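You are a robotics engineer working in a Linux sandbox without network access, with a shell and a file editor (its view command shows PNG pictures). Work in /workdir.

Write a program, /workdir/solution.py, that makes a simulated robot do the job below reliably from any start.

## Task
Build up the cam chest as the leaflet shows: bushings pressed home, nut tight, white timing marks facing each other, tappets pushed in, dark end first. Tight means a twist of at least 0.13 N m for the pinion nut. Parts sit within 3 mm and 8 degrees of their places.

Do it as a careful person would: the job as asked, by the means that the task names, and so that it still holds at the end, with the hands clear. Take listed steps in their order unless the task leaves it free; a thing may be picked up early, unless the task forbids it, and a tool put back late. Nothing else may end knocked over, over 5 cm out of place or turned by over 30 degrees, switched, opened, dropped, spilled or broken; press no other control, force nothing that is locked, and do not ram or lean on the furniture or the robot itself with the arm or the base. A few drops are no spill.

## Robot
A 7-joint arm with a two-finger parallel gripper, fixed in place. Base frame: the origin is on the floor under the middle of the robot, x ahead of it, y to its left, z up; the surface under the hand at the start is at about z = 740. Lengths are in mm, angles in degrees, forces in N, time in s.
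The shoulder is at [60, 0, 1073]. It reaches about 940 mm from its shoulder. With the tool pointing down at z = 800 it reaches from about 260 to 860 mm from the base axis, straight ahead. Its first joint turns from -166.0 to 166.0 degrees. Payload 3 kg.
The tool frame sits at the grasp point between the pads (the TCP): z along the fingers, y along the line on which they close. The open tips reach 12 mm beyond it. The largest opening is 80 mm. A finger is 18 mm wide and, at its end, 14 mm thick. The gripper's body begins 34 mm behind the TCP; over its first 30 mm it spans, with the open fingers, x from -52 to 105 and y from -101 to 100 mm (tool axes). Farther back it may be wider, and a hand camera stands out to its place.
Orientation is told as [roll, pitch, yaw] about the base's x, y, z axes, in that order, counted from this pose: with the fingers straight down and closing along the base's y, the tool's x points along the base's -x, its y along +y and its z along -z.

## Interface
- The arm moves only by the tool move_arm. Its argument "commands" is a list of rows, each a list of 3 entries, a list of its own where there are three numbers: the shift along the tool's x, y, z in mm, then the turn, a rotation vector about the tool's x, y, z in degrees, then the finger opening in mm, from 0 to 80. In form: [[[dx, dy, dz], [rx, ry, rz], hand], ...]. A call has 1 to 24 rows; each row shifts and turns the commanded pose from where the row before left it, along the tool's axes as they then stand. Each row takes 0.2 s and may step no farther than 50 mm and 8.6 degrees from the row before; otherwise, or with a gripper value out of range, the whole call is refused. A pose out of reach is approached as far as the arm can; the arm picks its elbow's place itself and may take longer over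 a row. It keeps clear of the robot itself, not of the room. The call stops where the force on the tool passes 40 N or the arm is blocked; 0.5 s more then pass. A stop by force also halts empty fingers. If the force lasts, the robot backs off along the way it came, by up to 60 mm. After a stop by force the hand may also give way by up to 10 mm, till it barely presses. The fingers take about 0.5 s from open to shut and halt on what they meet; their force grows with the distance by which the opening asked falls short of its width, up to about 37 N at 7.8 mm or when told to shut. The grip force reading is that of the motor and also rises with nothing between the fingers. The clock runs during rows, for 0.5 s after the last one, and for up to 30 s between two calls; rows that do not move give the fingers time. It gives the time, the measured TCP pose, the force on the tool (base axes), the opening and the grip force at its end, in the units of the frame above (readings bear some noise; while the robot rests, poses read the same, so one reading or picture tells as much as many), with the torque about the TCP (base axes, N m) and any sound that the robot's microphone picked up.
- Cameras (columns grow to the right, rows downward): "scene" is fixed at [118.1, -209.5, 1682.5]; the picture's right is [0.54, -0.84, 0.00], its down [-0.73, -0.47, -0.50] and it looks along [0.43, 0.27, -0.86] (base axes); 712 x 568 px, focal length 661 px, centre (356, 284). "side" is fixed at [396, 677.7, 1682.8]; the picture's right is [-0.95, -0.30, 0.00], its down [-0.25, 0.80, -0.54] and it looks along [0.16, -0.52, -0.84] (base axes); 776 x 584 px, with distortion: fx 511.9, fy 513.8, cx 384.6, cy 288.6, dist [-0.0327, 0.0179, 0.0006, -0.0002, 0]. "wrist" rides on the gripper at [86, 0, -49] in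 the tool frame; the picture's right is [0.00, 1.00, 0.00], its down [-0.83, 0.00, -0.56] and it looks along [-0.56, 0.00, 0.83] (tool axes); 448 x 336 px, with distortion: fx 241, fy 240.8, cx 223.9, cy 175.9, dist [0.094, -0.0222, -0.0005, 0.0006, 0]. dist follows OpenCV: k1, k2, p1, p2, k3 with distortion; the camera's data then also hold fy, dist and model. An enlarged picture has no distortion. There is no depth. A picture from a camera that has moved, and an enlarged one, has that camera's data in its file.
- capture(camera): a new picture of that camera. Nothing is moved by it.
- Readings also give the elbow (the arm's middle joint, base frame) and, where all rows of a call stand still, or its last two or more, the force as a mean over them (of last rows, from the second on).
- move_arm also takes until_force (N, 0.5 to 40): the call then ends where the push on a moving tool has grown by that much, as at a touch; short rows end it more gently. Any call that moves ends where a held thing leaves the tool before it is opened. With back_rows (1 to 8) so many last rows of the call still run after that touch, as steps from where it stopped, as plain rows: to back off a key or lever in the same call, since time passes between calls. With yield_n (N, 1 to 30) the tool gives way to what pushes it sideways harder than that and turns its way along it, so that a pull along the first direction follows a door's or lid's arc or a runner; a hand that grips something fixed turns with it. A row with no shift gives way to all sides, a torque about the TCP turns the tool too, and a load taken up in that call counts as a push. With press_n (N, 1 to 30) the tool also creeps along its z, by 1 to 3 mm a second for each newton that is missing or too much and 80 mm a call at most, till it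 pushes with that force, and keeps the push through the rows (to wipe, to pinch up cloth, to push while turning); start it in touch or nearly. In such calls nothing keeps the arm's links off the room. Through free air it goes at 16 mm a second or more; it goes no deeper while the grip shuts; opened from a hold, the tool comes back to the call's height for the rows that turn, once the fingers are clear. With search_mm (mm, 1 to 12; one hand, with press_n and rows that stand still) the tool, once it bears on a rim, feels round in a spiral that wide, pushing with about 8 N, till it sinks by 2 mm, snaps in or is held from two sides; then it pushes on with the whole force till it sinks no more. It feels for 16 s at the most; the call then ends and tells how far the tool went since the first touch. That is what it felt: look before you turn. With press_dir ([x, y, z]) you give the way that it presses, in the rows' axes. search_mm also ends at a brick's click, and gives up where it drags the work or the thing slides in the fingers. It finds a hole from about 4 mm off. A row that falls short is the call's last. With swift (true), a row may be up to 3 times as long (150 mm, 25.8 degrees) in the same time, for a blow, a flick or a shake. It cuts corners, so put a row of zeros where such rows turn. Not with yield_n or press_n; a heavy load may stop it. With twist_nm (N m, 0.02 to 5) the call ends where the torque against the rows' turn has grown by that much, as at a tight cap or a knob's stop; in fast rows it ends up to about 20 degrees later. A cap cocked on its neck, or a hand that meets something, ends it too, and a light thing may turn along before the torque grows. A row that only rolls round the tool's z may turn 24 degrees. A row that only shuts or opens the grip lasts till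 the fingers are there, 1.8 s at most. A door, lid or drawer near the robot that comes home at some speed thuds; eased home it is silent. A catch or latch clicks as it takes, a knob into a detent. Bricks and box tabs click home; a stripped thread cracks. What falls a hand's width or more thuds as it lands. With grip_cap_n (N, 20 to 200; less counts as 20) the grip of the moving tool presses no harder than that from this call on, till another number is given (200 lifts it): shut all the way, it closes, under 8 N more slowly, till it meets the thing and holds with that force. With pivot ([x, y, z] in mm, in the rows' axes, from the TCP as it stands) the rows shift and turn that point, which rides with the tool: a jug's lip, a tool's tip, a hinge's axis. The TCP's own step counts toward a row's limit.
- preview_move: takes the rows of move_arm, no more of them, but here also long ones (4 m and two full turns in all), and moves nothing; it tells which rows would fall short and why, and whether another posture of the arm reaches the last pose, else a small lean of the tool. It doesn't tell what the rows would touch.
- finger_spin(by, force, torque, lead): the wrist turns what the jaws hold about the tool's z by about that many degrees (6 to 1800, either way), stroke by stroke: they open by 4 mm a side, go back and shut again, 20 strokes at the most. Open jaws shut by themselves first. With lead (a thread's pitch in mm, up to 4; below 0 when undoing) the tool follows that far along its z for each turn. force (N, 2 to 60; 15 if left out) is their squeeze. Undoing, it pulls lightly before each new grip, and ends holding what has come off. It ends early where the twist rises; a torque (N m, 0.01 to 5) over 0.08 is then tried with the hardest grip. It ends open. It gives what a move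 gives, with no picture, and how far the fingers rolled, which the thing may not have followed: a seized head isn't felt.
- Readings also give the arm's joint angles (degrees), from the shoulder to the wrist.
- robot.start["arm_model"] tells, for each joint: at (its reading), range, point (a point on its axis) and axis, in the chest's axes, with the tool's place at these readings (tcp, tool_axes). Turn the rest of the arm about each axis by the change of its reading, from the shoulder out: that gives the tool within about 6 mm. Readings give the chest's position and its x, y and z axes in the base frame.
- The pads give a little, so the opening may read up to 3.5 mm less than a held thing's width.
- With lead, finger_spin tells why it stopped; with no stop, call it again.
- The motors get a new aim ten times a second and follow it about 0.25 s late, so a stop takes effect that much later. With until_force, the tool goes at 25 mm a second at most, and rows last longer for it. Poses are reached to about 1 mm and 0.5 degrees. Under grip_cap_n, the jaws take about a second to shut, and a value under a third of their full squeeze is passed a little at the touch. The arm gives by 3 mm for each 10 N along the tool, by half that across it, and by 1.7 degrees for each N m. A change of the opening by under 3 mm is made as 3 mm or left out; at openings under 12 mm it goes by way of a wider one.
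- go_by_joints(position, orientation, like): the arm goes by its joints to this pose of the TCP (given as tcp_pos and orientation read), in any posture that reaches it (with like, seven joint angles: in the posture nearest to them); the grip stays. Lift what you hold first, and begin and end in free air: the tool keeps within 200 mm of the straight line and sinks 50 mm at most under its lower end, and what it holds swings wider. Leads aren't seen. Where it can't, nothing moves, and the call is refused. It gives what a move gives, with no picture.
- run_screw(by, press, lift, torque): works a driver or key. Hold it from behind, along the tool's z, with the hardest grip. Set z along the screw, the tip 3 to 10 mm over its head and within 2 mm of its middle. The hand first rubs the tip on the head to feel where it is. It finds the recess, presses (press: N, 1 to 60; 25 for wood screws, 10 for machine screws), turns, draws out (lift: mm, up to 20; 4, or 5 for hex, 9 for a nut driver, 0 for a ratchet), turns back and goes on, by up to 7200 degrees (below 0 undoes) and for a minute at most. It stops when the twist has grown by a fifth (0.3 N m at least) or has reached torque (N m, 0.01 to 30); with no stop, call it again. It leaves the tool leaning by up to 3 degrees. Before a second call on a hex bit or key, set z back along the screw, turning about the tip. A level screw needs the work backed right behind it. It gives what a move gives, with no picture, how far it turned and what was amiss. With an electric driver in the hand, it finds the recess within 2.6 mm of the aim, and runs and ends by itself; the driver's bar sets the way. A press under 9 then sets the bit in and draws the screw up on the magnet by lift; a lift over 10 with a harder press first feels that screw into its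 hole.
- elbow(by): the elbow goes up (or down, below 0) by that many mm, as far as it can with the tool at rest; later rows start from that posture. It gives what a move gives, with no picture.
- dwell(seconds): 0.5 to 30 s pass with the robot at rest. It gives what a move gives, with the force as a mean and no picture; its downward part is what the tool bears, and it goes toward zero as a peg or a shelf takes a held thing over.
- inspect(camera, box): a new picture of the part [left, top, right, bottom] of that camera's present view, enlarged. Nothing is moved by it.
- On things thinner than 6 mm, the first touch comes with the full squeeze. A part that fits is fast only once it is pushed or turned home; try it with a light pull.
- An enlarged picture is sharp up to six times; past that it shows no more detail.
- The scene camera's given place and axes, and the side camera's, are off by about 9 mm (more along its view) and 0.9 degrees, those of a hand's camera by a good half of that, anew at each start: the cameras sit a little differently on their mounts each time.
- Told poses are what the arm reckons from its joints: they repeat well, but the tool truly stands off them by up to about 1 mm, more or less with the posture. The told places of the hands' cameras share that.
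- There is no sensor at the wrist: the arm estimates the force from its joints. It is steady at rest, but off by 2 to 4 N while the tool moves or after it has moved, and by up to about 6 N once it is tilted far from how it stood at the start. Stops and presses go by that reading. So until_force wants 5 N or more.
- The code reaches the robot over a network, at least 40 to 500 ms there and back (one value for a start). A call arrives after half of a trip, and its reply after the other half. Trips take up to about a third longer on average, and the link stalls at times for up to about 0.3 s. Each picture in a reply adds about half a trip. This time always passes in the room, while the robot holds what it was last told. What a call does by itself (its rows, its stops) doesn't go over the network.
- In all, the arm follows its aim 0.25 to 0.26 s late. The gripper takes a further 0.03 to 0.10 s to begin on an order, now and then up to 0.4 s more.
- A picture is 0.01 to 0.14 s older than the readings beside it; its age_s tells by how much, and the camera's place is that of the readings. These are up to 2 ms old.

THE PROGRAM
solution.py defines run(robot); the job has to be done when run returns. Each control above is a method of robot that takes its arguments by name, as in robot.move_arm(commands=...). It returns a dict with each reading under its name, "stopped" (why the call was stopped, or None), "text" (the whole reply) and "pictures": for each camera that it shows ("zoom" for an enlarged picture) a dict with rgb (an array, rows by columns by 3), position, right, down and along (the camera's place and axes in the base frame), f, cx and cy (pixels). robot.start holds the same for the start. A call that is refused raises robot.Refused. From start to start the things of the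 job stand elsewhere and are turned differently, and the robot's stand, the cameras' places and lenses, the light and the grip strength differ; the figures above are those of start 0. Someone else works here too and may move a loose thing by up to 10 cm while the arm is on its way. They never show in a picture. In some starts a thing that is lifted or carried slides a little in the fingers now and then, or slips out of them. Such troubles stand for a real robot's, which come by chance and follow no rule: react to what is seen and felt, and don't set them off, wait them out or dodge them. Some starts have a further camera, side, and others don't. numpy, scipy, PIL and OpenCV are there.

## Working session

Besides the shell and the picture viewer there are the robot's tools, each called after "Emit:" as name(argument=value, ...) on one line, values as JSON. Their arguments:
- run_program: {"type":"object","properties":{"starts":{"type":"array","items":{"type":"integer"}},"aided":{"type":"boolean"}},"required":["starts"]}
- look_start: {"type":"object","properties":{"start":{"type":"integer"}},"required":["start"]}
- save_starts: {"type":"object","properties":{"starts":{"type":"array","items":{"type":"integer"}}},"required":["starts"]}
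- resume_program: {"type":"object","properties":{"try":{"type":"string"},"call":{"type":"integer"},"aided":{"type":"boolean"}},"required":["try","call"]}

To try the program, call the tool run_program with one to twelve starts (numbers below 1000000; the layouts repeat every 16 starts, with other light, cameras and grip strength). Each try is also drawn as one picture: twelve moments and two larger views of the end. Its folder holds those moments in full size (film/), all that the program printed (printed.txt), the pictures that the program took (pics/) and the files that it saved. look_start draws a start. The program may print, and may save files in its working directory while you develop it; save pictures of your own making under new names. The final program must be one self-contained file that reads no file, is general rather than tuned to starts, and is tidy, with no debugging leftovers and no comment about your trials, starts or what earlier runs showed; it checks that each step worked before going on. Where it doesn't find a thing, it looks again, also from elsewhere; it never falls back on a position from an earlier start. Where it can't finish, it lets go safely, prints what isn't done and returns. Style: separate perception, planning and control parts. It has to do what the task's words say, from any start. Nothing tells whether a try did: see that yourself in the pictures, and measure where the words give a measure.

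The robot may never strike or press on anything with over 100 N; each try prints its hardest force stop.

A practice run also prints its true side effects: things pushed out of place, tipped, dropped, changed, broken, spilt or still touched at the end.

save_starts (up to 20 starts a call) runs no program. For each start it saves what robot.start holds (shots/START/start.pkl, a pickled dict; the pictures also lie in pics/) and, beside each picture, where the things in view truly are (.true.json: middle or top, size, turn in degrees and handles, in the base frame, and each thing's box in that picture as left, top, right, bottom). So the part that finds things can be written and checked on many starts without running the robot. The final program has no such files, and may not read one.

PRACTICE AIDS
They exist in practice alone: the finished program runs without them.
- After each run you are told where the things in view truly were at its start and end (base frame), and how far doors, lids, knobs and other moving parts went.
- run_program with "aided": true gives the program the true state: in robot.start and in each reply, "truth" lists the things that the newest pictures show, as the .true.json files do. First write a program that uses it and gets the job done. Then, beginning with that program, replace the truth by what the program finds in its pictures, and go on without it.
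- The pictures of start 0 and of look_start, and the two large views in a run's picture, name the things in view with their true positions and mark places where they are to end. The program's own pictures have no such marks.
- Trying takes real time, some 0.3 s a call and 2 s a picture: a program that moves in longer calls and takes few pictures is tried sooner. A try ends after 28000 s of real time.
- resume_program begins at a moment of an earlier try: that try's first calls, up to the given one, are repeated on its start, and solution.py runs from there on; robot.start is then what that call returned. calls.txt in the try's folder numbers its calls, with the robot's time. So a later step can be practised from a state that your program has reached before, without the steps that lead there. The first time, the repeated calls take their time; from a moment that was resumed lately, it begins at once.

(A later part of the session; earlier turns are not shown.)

```bash
cd /workdir && ls && wc -l src/*
```

```text
build.sh
dev
pics
runs
shots
solution.py
src
start0
  175 src/a_geometry.py
  303 src/b_drawings.py
  547 src/c_perception.py
  377 src/d_planning.py
  362 src/e_control.py
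   55 src/f_job.py
 1819 total
```

```bash
cd /workdir && cat src/a_geometry.py src/b_drawings.py
```

```text
"""Builds up the cam chest: bushings, worm, pinion, nut, cam gears, shims and tappets.

The file has five parts: geometry, the drawings of the parts, perception, planning and control;
the job at its end puts them together. Lengths are in mm, angles in degrees, forces in N.
"""
import itertools
from dataclasses import dataclass, field, replace
from functools import cache, cached_property

import cv2
import numpy as np
from scipy import ndimage
from scipy.optimize import least_squares
from scipy.spatial.transform import Rotation

# ======================================================================================
# Geometry
# ======================================================================================

EX, EY, EZ = np.eye(3)
DOWN = np.diag([-1.0, 1.0, -1.0])


def vec(*values):
    return np.array(values, float)


def norm(v):
    return np.linalg.norm(v, axis=-1)


def unit(v):
    v = np.asarray(v, float)
    return v / np.maximum(norm(v), 1e-12)[..., None]


def wrap(angle, period=360.0):
    return (angle + period / 2) % period - period / 2


def heading(v):
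    return float(np.degrees(np.arctan2(v[1], v[0])))


def level(angle):
    """The level unit vector with that heading."""
    a = np.radians(angle)
    return np.stack([np.cos(a), np.sin(a), np.zeros_like(a)], -1)


def angle_between(a, b):
    return float(np.degrees(np.arccos(np.clip(unit(a) @ unit(b), -1, 1))))


def turn(rotvec):
    """The matrix of a rotation vector in degrees."""
    return cv2.Rodrigues(np.radians(np.asarray(rotvec, float)))[0]


def turn_of(matrix):
    return Rotation.from_matrix(matrix).as_rotvec(degrees=True)


def yawed(angle):
    return turn(angle * EZ)


def swing(a, b):
    """The smallest rotation that takes direction a to direction b."""
    axis = np.cross(a, b)
    if norm(axis) < 1e-9:
        axis = np.cross(a, EX if abs(a[0]) < 0.9 else EY)
    return turn(unit(axis) * angle_between(a, b))


class Pose:
    """A place p and axes R (as columns)."""

    def __init__(self, p=(0, 0, 0), R=np.eye(3)):
        self.p, self.R = np.array(p, float), np.array(R, float)

    def __matmul__(self, other):
        if isinstance(other, Pose):
            return Pose(self @ other.p, self.R @ other.R)
        return np.asarray(other, float) @ self.R.T + self.p

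    def inverse(self):
        return Pose(-self.p @ self.R, self.R.T)

    def local(self, points):
        return (np.asarray(points, float) - self.p) @ self.R

    def shifted(self, by):
        return Pose(self.p + by, self.R)

    def raised(self, by):
        return self.shifted(by * EZ)

    def turned(self, rotation, about):
        return Pose(about + rotation @ (self.p - about), rotation @ self.R)

    def towards(self, other, share):
        return Pose(self.p + share * (other.p - self.p),
                    self.R @ turn(share * turn_of(self.R.T @ other.R)))

    @property
    def axis(self):
        return self.R[:, 2]

    @property
    def yaw(self):
        return heading(swing(self.axis, EZ) @ self.R[:, 0])


def hand_down(place, yaw):
    """The tool's pose with the fingers straight down."""
    return Pose(place, yawed(yaw) @ DOWN)


class Kinematics:
    """The arm's joints, for choosing poses that it reaches with its elbow up."""

    STRETCHED = 38.0

    def __init__(self, start):
        model = start["arm_model"]
        chest = Pose(start["chest position"], np.array(start["chest axes"]).T)
        self.at = np.array(model["at"], float)
        self.low, self.high = np.array(model["range"], float).T
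        self.points = chest @ model["point"]
        self.axes = unit(np.array(model["axis"]) @ chest.R.T)
        self.tool = chest @ Pose(model["tcp"], Rotation.from_matrix(np.array(model["tool_axes"]).T).as_matrix())
        self.shoulder, self.wrist = self.points[0], self.tool.local(self.points[5])
        self.span = norm(self.forward(vec(0, 0, 0, self.STRETCHED, 0, 0, 0))[1][5] - self.shoulder)

    def forward(self, joints):
        """The tool's pose, and a point and the direction of each joint's axis."""
        R, p = np.eye(3), np.zeros(3)
        points, axes = np.empty((7, 3)), np.empty((7, 3))
        for i, change in enumerate(joints - self.at):
            points[i], axes[i] = R @ self.points[i] + p, R @ self.axes[i]
            R = R @ turn(self.axes[i] * change)
            p = points[i] - R @ self.points[i]
        return Pose(p, R) @ self.tool, points, axes

    def is_too_far(self, pose):
        """Whether the wrist would be out of reach, however the last joint were turned."""
        shoulder = pose.local(self.shoulder)
        return np.hypot(norm(shoulder[:2]) - norm(self.wrist[:2]), shoulder[2] - self.wrist[2]) > self.span

    def solve(self, pose, seed=None):
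        """Joint angles for a pose: the nearest to a seed, else with the elbow up. None if out of reach."""
        pull = vec(0, 0, 0.5, 0, 0.05, 0, 0) if seed is None else np.zeros(7)
        if seed is None:
            bearing = heading(pose.p - 200 * pose.axis - self.shoulder)
            roll = heading(swing(pose.axis, -EZ) @ -pose.R[:, 0])
            seed = vec(bearing, 20, 0, 115, 0, 45, bearing - roll)
        joints = np.array(seed, float)
        for count in range(24):
            now, points, axes = self.forward(joints)
            error = np.r_[(pose.p - now.p) / 300, cv2.Rodrigues(pose.R @ now.R.T)[0].ravel()]
            if norm(error) < 3e-4:
                middle = (self.low + self.high) / 2
                return middle + wrap(joints - middle)
            J = np.c_[np.cross(axes, now.p - points) / 300, axes].T
            wish = -np.radians(joints) * pull * (count < 8)
            step = np.degrees(wish + J.T @ np.linalg.solve(J @ J.T + 1e-4 * np.eye(6), error - J @ wish))
            joints += step * min(1.0, 25 / np.abs(step).max())
        return None

    def margin(self, joints):
        """Degrees left to the nearest joint stop or to a stretched elbow."""
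        if joints is None:
            return -np.inf
        return min((joints - self.low).min(), (self.high - joints).min(), joints[3] - self.STRETCHED)


# ======================================================================================
# Drawings: the measures of the chest and the parts, and the edges that a camera sees of them
# ======================================================================================

def ring(centre, radius, ex=EX, ey=EY, spacing=1.5):
    """Points and tangents along a circle, as an array (n, 2, 3)."""
    count = max(12, int(2 * np.pi * radius / spacing))
    a = ((np.arange(count) + 0.5) * 2 * np.pi / count)[:, None]
    return np.stack([centre + radius * (np.cos(a) * ex + np.sin(a) * ey), np.cos(a) * ey - np.sin(a) * ex], 1)


def stroke(a, b, spacing=1.5):
    """Points and tangents along a straight edge."""
    a, b = np.asarray(a, float), np.asarray(b, float)
    count = max(2, int(norm(b - a) / spacing))
    share = ((np.arange(count) + 1) / (count + 1))[:, None]
    return np.stack([a + share * (b - a), np.tile(unit(b - a), (count, 1))], 1)


def polygon(corners, spacing=1.5):
    return np.vstack([stroke(corners[i - 1], corners[i], spacing) for i in range(len(corners))])


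def placed(edges, pose):
    return np.stack([pose @ edges[:, 0], edges[:, 1] @ pose.R.T], 1)


class Box:
    """A solid box between two corners, given in some frame."""

    def __init__(self, low, high, frame=Pose()):
        low, high = np.array(low, float), np.array(high, float)
        self.frame, self.half = frame @ Pose((low + high) / 2), np.abs(high - low) / 2

    def moved(self, pose):
        return Box(-self.half, self.half, pose @ self.frame)

    def as_prism(self):
        """A frame, half the sides of a box, and how far its upright sides are rounded outward."""
        return self.frame, self.half, 0.0

    def distance(self, points):
        over = np.abs(self.frame.local(points)) - self.half
        return norm(np.maximum(over, 0)) + np.minimum(over.max(-1), 0)

    def hides(self, points, eye, grow=0.0):
        """Which points the box hides from the eye."""
        start = self.frame.local(points)
        way = self.frame.local(eye) - start + 1e-9
        a, b = (-self.half - grow - start) / way, (self.half + grow - start) / way
        enter, leave = np.minimum(a, b).max(-1), np.maximum(a, b).min(-1)
        return (enter < leave) & (leave > 0) & (enter < 1)

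    def skin(self, spacing):
        """Points all over the box's faces."""
        steps = [np.linspace(-h, h, int(np.ceil(2 * h / spacing)) + 1) for h in self.half]
        grid = np.stack(np.meshgrid(*steps), -1).reshape(-1, 3)
        return self.frame @ grid[(np.abs(grid) > self.half - 1e-6).any(1)]


class Tube:
    """A cylinder round the z axis of some frame. It can be seen through its bore, but not reached through."""

    def __init__(self, radius, low, high, bore=0.0, frame=Pose()):
        self.radius, self.low, self.high, self.bore, self.frame = radius, low, high, bore, frame

    def moved(self, pose):
        return Tube(self.radius, self.low, self.high, self.bore, pose @ self.frame)

    def as_prism(self):
        return self.frame @ Pose((self.low + self.high) / 2 * EZ), (self.high - self.low) / 2 * EZ, self.radius

    def distance(self, points):
        local = self.frame.local(points)
        out = norm(local[..., :2]) - self.radius
        over = np.maximum(self.low - local[..., 2], local[..., 2] - self.high)
        return np.hypot(np.maximum(out, 0), np.maximum(over, 0)) + np.minimum(np.maximum(out, over), 0)

    def hides(self, points, eye, grow=0.0):
        start = self.frame.local(points)
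        way = self.frame.local(eye) - start + 1e-9
        ends = np.clip((vec(self.low - grow, self.high + grow) - start[:, 2:]) / way[:, 2:], 0, 1)
        enter, leave = ends.min(1), ends.max(1)
        nearest = np.clip(-(start * way)[:, :2].sum(1) / (way * way)[:, :2].sum(1), enter, leave)
        radii = norm(start[:, :2] + np.stack([nearest, enter, leave])[..., None] * way[:, :2])
        return (enter < leave) & (radii[0] < self.radius + grow) & (radii.max(0) > self.bore - grow)

    def skin(self, spacing):
        levels = np.linspace(self.low, self.high, int(np.ceil((self.high - self.low) / spacing)) + 1)
        return self.frame @ np.vstack([ring(z * EZ, self.radius, spacing=spacing)[:, 0] for z in levels])


def unhidden(edges, eye, solids, grow=0.0):
    for solid in solids:
        edges = edges[~solid.hides(edges[:, 0], eye, grow)]
    return edges


def rectangle(low, high, height, spacing=1.5):
    return polygon([(low[0], low[1], height), (high[0], low[1], height),
                    (high[0], high[1], height), (low[0], high[1], height)], spacing)


def around(edges, angles):
    """Copies of the edges, turned about z."""
    return np.vstack([placed(edges, Pose(R=yawed(angle))) for angle in angles])


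class Chest:
    """The cam chest. Its frame lies on the bench between the two middle bores, x towards the leaflet."""

    FLOOR, WALL_TOP, BLOCK_TOP, PLATE_TOP = 40.0, 66.5, 75.05, 12.6
    BORE_RADIUS, GUIDE_HEIGHT, GUIDE_INNER, GUIDE_OUTER = 10.2, 56.3, 36.0, 60.0
    SEATS = {
        "red": Pose((21.32, 79.31, 0), yawed(-22.5)),
        "yellow": Pose((0, 27.85, 0), yawed(-22.5)),
        "green": Pose((0, -27.85, 0), yawed(22.5)),
        "blue": Pose((21.32, -79.31, 0), yawed(22.5)),
    }
    SHAFT = vec(41.36, 20.57, 0)
    BOSSES = [(21.32, -137.2), (68.25, -113.35), (103.35, 20.55), (68.25, 113.35), (21.32, 137.2)]
    WALL = [(-12, -123), (10, -133), (36, -131), (57, -120), (72, -98), (99, 9), (98, 35), (69, 106), (55, 122),
            (35, 132), (10, 133), (-12, 123)]

    def __init__(self):
        self.patches = {name: seat @ vec(-48, 0, self.BLOCK_TOP) for name, seat in self.SEATS.items()}
        self.solids = [Box((-self.GUIDE_OUTER, -24 * side, 0), (-self.GUIDE_INNER, 80 * side, self.BLOCK_TOP),
                           self.SEATS[name]) for name, side in (("yellow", 1), ("green", -1))]
        for a, b in itertools.pairwise(np.array(self.WALL, float)):
            frame = Pose((*a, 0), yawed(heading(b - a)))
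            self.solids.append(Box((-1, -5, 0), (norm(b - a) + 1, 4, self.WALL_TOP), frame))
        self.solids += [Tube(7, 0, self.WALL_TOP, frame=Pose((x, y, 0))) for x, y in self.BOSSES]
        self.solids += [tube.moved(Pose(self.SHAFT)) for tube in SHAFT.solids]
        self.screens = list(self.solids)
        self.solids += [Box((-75, -149, 0), (115, 149, self.PLATE_TOP)), Box((-58, -40, 0), (85, 40, self.FLOOR)),
                        Box((-20, -110, 0), (60, 110, self.FLOOR))]
        self.solids += [Tube(7, 0, 17.5, frame=Pose((x, y, 0))) for x in (-62, 103) for y in (-137, 137)]
        patch = rectangle((-55, -7), (-41, 7), self.BLOCK_TOP)
        self.middle = vec(0, 0, 0)
        self.lines = np.vstack([placed(patch, seat) for seat in self.SEATS.values()]
                               + [ring(vec(x, y, self.WALL_TOP), 2.45, spacing=0.5) for x, y in self.BOSSES])

    def edges(self, eye):
        return np.vstack([self.lines, ring(self.SHAFT + SHAFT.length * EZ, 2.95, spacing=0.5)])


@dataclass(eq=False)
class Kind:
    """A sort of part. All are round: z runs along the axis, up from the end that goes in first.

    A part that is fitted and timed has the chest's x and y axes.
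    """

    name: str
    solids: list
    rings: list
    flanks: list
    face: tuple
    details: np.ndarray = field(default_factory=lambda: np.zeros((0, 2, 3)))
    spins: tuple = (0,)
    tilts: tuple = (0,)
    colour: str = ""
    marks: tuple = ()
    mark_radii: tuple = ()
    reversible: bool = False

    def __post_init__(self):
        self.length = max(tube.high for tube in self.solids)
        self.radius = max(tube.radius for tube in self.solids)
        self.middle = self.length / 2 * EZ
        self.lines = np.vstack([self.details] + [ring(z * EZ, radius) for radius, z in self.rings])

    def edges(self, eye):
        """The edges and outlines that can be seen from there."""
        lines = [self.lines]
        for radius, low, high in self.flanks:
            aside = np.degrees(np.arccos(min(1.0, radius / (norm(eye[:2]) + 1e-9))))
            if angle_between(eye - self.middle, EZ * np.sign(eye[2])) > 20:
                lines += [stroke(foot + low * EZ, foot + high * EZ) for foot in radius * level(heading(eye) + vec(aside, -aside))]
        return unhidden(np.vstack(lines), eye, self.solids, -0.15)

    def lowest(self, R):
        """The height of the part's lowest point over its origin when it has these axes."""
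        return min(z * R[2, 2] - tube.radius * norm(R[:2, 2]) for tube in self.solids for z in (tube.low, tube.high))


@dataclass(eq=False)
class Thing:
    """A part or a fixture, where it is, and how well the pictures bear that out."""

    kind: object
    pose: Pose
    support: float = 1.0

    @property
    def middle(self):
        return self.pose @ self.kind.middle

    @property
    def solids(self):
        return [solid.moved(self.pose) for solid in self.kind.solids]

    def ways_round(self):
        """The part itself and, if its ends are alike, the same part counted from its other end; the more upright first."""
        reversed_part = replace(self, pose=self.pose @ Pose(self.kind.length * EZ, turn(180 * EX)))
        return sorted([self, reversed_part], key=lambda way: -way.pose.axis[2]) if self.kind.reversible else [self]


def cam_gear(colour, marks):
    return Kind(f"{colour} cam gear",
                solids=[Tube(7.15, 0, 17), Tube(12.5, 17, 35), Tube(24.3, 40, 50), Tube(29.5, 42, 47), Tube(8.05, 50, 70.1),
                       Tube(6.9, 70.1, 72.1)],
                rings=[(7.15, 1.5), (24.3, 40), (24.3, 50), (19.67, 50), (8.05, 50), (8.05, 70.1), (6.18, 72.1)],
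                flanks=[(7.15, 1.5, 17), (8.05, 50, 70)], face=(13, 50),
                details=around(rectangle((15.5, -2.15), (24.87, 2.15), 50.27), marks),
                tilts=(0, 60, 35, 135), colour=colour, marks=marks, mark_radii=(17, 18.5, 21, 23))


SHAFT = Kind("shaft", solids=[Tube(7, 0, 78.5), Tube(4, 78.5, 92.3), Tube(2.95, 92.3, 94.4)],
             rings=[(2.95, 94.4)], flanks=[(4, 82, 92)], face=(2, 94.4),
             details=polygon([(4.9, -5.05, 40), (4.9, 5.05, 40), (4.9, 5.05, 78.6), (4.9, -5.05, 78.6)]))
GEARS = {"yellow": cam_gear("yellow", (-90, -10, 67.5)), "red": cam_gear("red", (-112.5,)),
         "green": cam_gear("green", (90, -67.5)), "blue": cam_gear("blue", (112.5,))}
BUSHING = Kind("bushing", solids=[Tube(9.9, 0, 11.2, 7.4), Tube(12.85, 11.2, 18.45, 7.4), Tube(12.85, 18.45, 20, 8.5)],
               rings=[(7.4, 0), (9.9, 0.6), (12.85, 11.2), (12.85, 20), (8.53, 20), (7.4, 18.45)],
               flanks=[(9.9, 0.6, 11.2), (12.85, 11.2, 20)], face=(10.7, 20), tilts=(0, 78, 180, 30), colour="bronze")
WORM = Kind("worm", solids=[Tube(11.9, 0, 31, 8.4), Tube(13.2, 7, 24, 8.4)],
            rings=[(8.41, 0), (11.9, 0), (11.9, 31), (8.41, 31), (7.44, 29.8), (7.44, 1.2)],
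            flanks=[(11.9, 0, 5), (11.9, 26, 31)], face=(10.1, 31), tilts=(0, 90, 22, 68), colour="steel", reversible=True)
PINION = Kind("pinion", solids=[Tube(10.4, 0, 10, 7.5), Tube(16, 1.5, 8.5, 7.5)], rings=[(10.41, 10)], flanks=[], face=(9, 10),
              details=np.vstack([
                  around(np.vstack([stroke((12.8, 1.55 * side, 8.5), (16, 0.35 * side, 8.5)) for side in (1, -1)]),
                         170 + np.arange(11) * 360 / 11),
                  around(rectangle((7.94, -1.13), (15.73, 1.13), 10.2, 1.0), [170]),
                  stroke((4.8, -5.8, 10), (4.8, 5.8, 10)),
                  [edge for edge in ring(10 * EZ, 7.53) if edge[0, 0] < 4.8]]),
              spins=(0, 11, 22), tilts=(0, 20, 180), colour="steel", marks=(170,), mark_radii=(9, 11, 13, 14.5))
NUT = Kind("nut", solids=[Tube(8.2, 0, 11, 4.7), Tube(9.45, 5, 6, 8.2)], rings=[(4.76, 0), (4.76, 11)], flanks=[],
           face=(6.5, 11), details=np.vstack([polygon(9.45 * level(np.arange(6) * 60.0) + z * EZ) for z in (0, 11)]),
           spins=(0, 15, 30, 45), tilts=(0, 30, 90, 60), colour="steel", reversible=True)
SHIM = Kind("shim", solids=[Tube(13.39, 0, 3, 9.1)], rings=[(13.39, 0), (9.13, 0), (13.39, 3), (9.13, 3)], flanks=[],
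            face=(11.2, 3), colour="brass", reversible=True)
TAPPET = Kind("tappet", solids=[Tube(7.5, 0, 8.7), Tube(9.75, 8.7, 66)],
              rings=[(7.5, 2), (9.75, 8.7), (9.75, 50.1), (9.75, 53.1), (9.75, 65)],
              flanks=[(7.5, 2, 8), (9.75, 8.7, 65)], face=(5, 66), tilts=(90,))


class Fixture:
    """Something that stands on the bench and must be left alone. Its outlines are level; its slots hold parts of one kind."""

    def __init__(self, name, solids, outlines, more=(), load=None, slots=()):
        self.name, self.solids, self.outlines, self.load, self.slots = name, solids, outlines, load, slots
        self.lines, self.middle = np.vstack([*outlines, *more]), vec(0, 0, 0)

    def edges(self, eye):
        return np.vstack([self.lines, *(placed(self.load.edges(slot.local(eye)), slot) for slot in self.slots)])


def tray(name, size, pegs=(), holes=(), rests=(), outlines=(), **load):
    corner, height = vec(*size[:2]) / 2, size[2]
    solids = [Box((*-corner, 0), (*corner, height)), *rests] + [Tube(r, 0, top, frame=Pose((0, y, 0))) for y, r, top in pegs]
    plate = np.vstack([rectangle(-corner, corner, height, 3)] + [ring(vec(x, y, height), 7.6) for x, y in holes])
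    return Fixture(name, solids, [plate, *outlines], [ring(vec(0, y, top), r, spacing=0.7) for y, r, top in pegs], **load)


def leaflet():
    card = Pose((0, 0, 4.3), turn(28.4 * EY))
    sides = [placed(stroke((0, y, 0), (0, y, 200), 3), card) for y in (-210, 210)]
    return Fixture("leaflet", [Box((0, -211, -4), (6, 211, 300), card), Box((0, -211, 0), (160, 211, 6))],
                   [placed(stroke((0, -210, 0), (0, 210, 0), 3), card)], sides)


ROW = (-69, -23, 23, 69)
LEAFLET = leaflet()
TRAYS = [
    tray("tappet tray", (70, 190, 7.8), rests=[Box((x - 4, y - 9, 0), (x + 4, y + 9, 22)) for x in (-20, 20) for y in ROW],
         outlines=[np.vstack([rectangle((-33, y - 9.7), (24.3, y + 9.7), 27, 3) for y in ROW])],
         load=TAPPET, slots=[Pose((33, y, 27), turn(-90 * EY)) for y in ROW]),
    tray("shim tray", (45, 190, 7.8), rests=[Box((-12.3, y - 8.5, 0), (12.3, y + 8.5, 15.7)) for y in ROW],
         outlines=[np.vstack([ring(vec(0, y, 19), 13.4, spacing=2) for y in ROW])],
         load=SHIM, slots=[Pose((0, y, 15.7)) for y in ROW]),
    tray("gear tray", (140, 150, 21.8), holes=itertools.product((-40, 40), (-45, 45))),
    tray("bushing tray", (50, 190, 7.8), pegs=[(y, 4.3, 15) for y in ROW]),
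    tray("worm tray", (50, 190, 7.8), pegs=[(65, 3.4, 19), (0, 2.3, 15)]),
]
NEEDED = {**dict.fromkeys(GEARS.values(), 1), BUSHING: 4, WORM: 1, NUT: 1, PINION: 1, SHIM: 4, TAPPET: 4}

TOLD_CAMERA = Pose((86, 0, -48.7), np.array([[0, 1, 0], [-0.8268, 0, -0.5625], [-0.5625, 0, 0.8268]]).T)
FINGER_TIP = 12.0
HAND_BODY = [Box((-18, -101, -64), (18, 101, -34)), Box((-32, -103, -104), (32, 103, -64)),
             Box((-52, -18, -86), (-28, 18, -46)), Box((32, -14, -104), (100, 14, -68)),
             Box((-15, -13, -33), (15, 13, -4), TOLD_CAMERA)]


def finger_boxes(opening):
    """The two fingers in the tool's frame: each is thin at its end and thicker at its root."""
    half = opening / 2
    return [box for side in (1, -1) for box in (
        Box((-9, side * half, -7), (9, side * (half + 14.5), FINGER_TIP)),
        Box((-10, side * half, -14), (10, side * (half + 19.5), -7)),
        Box((-10.5, side * (half + 5), -34), (10.5, side * (half + 26), -14)))]
```

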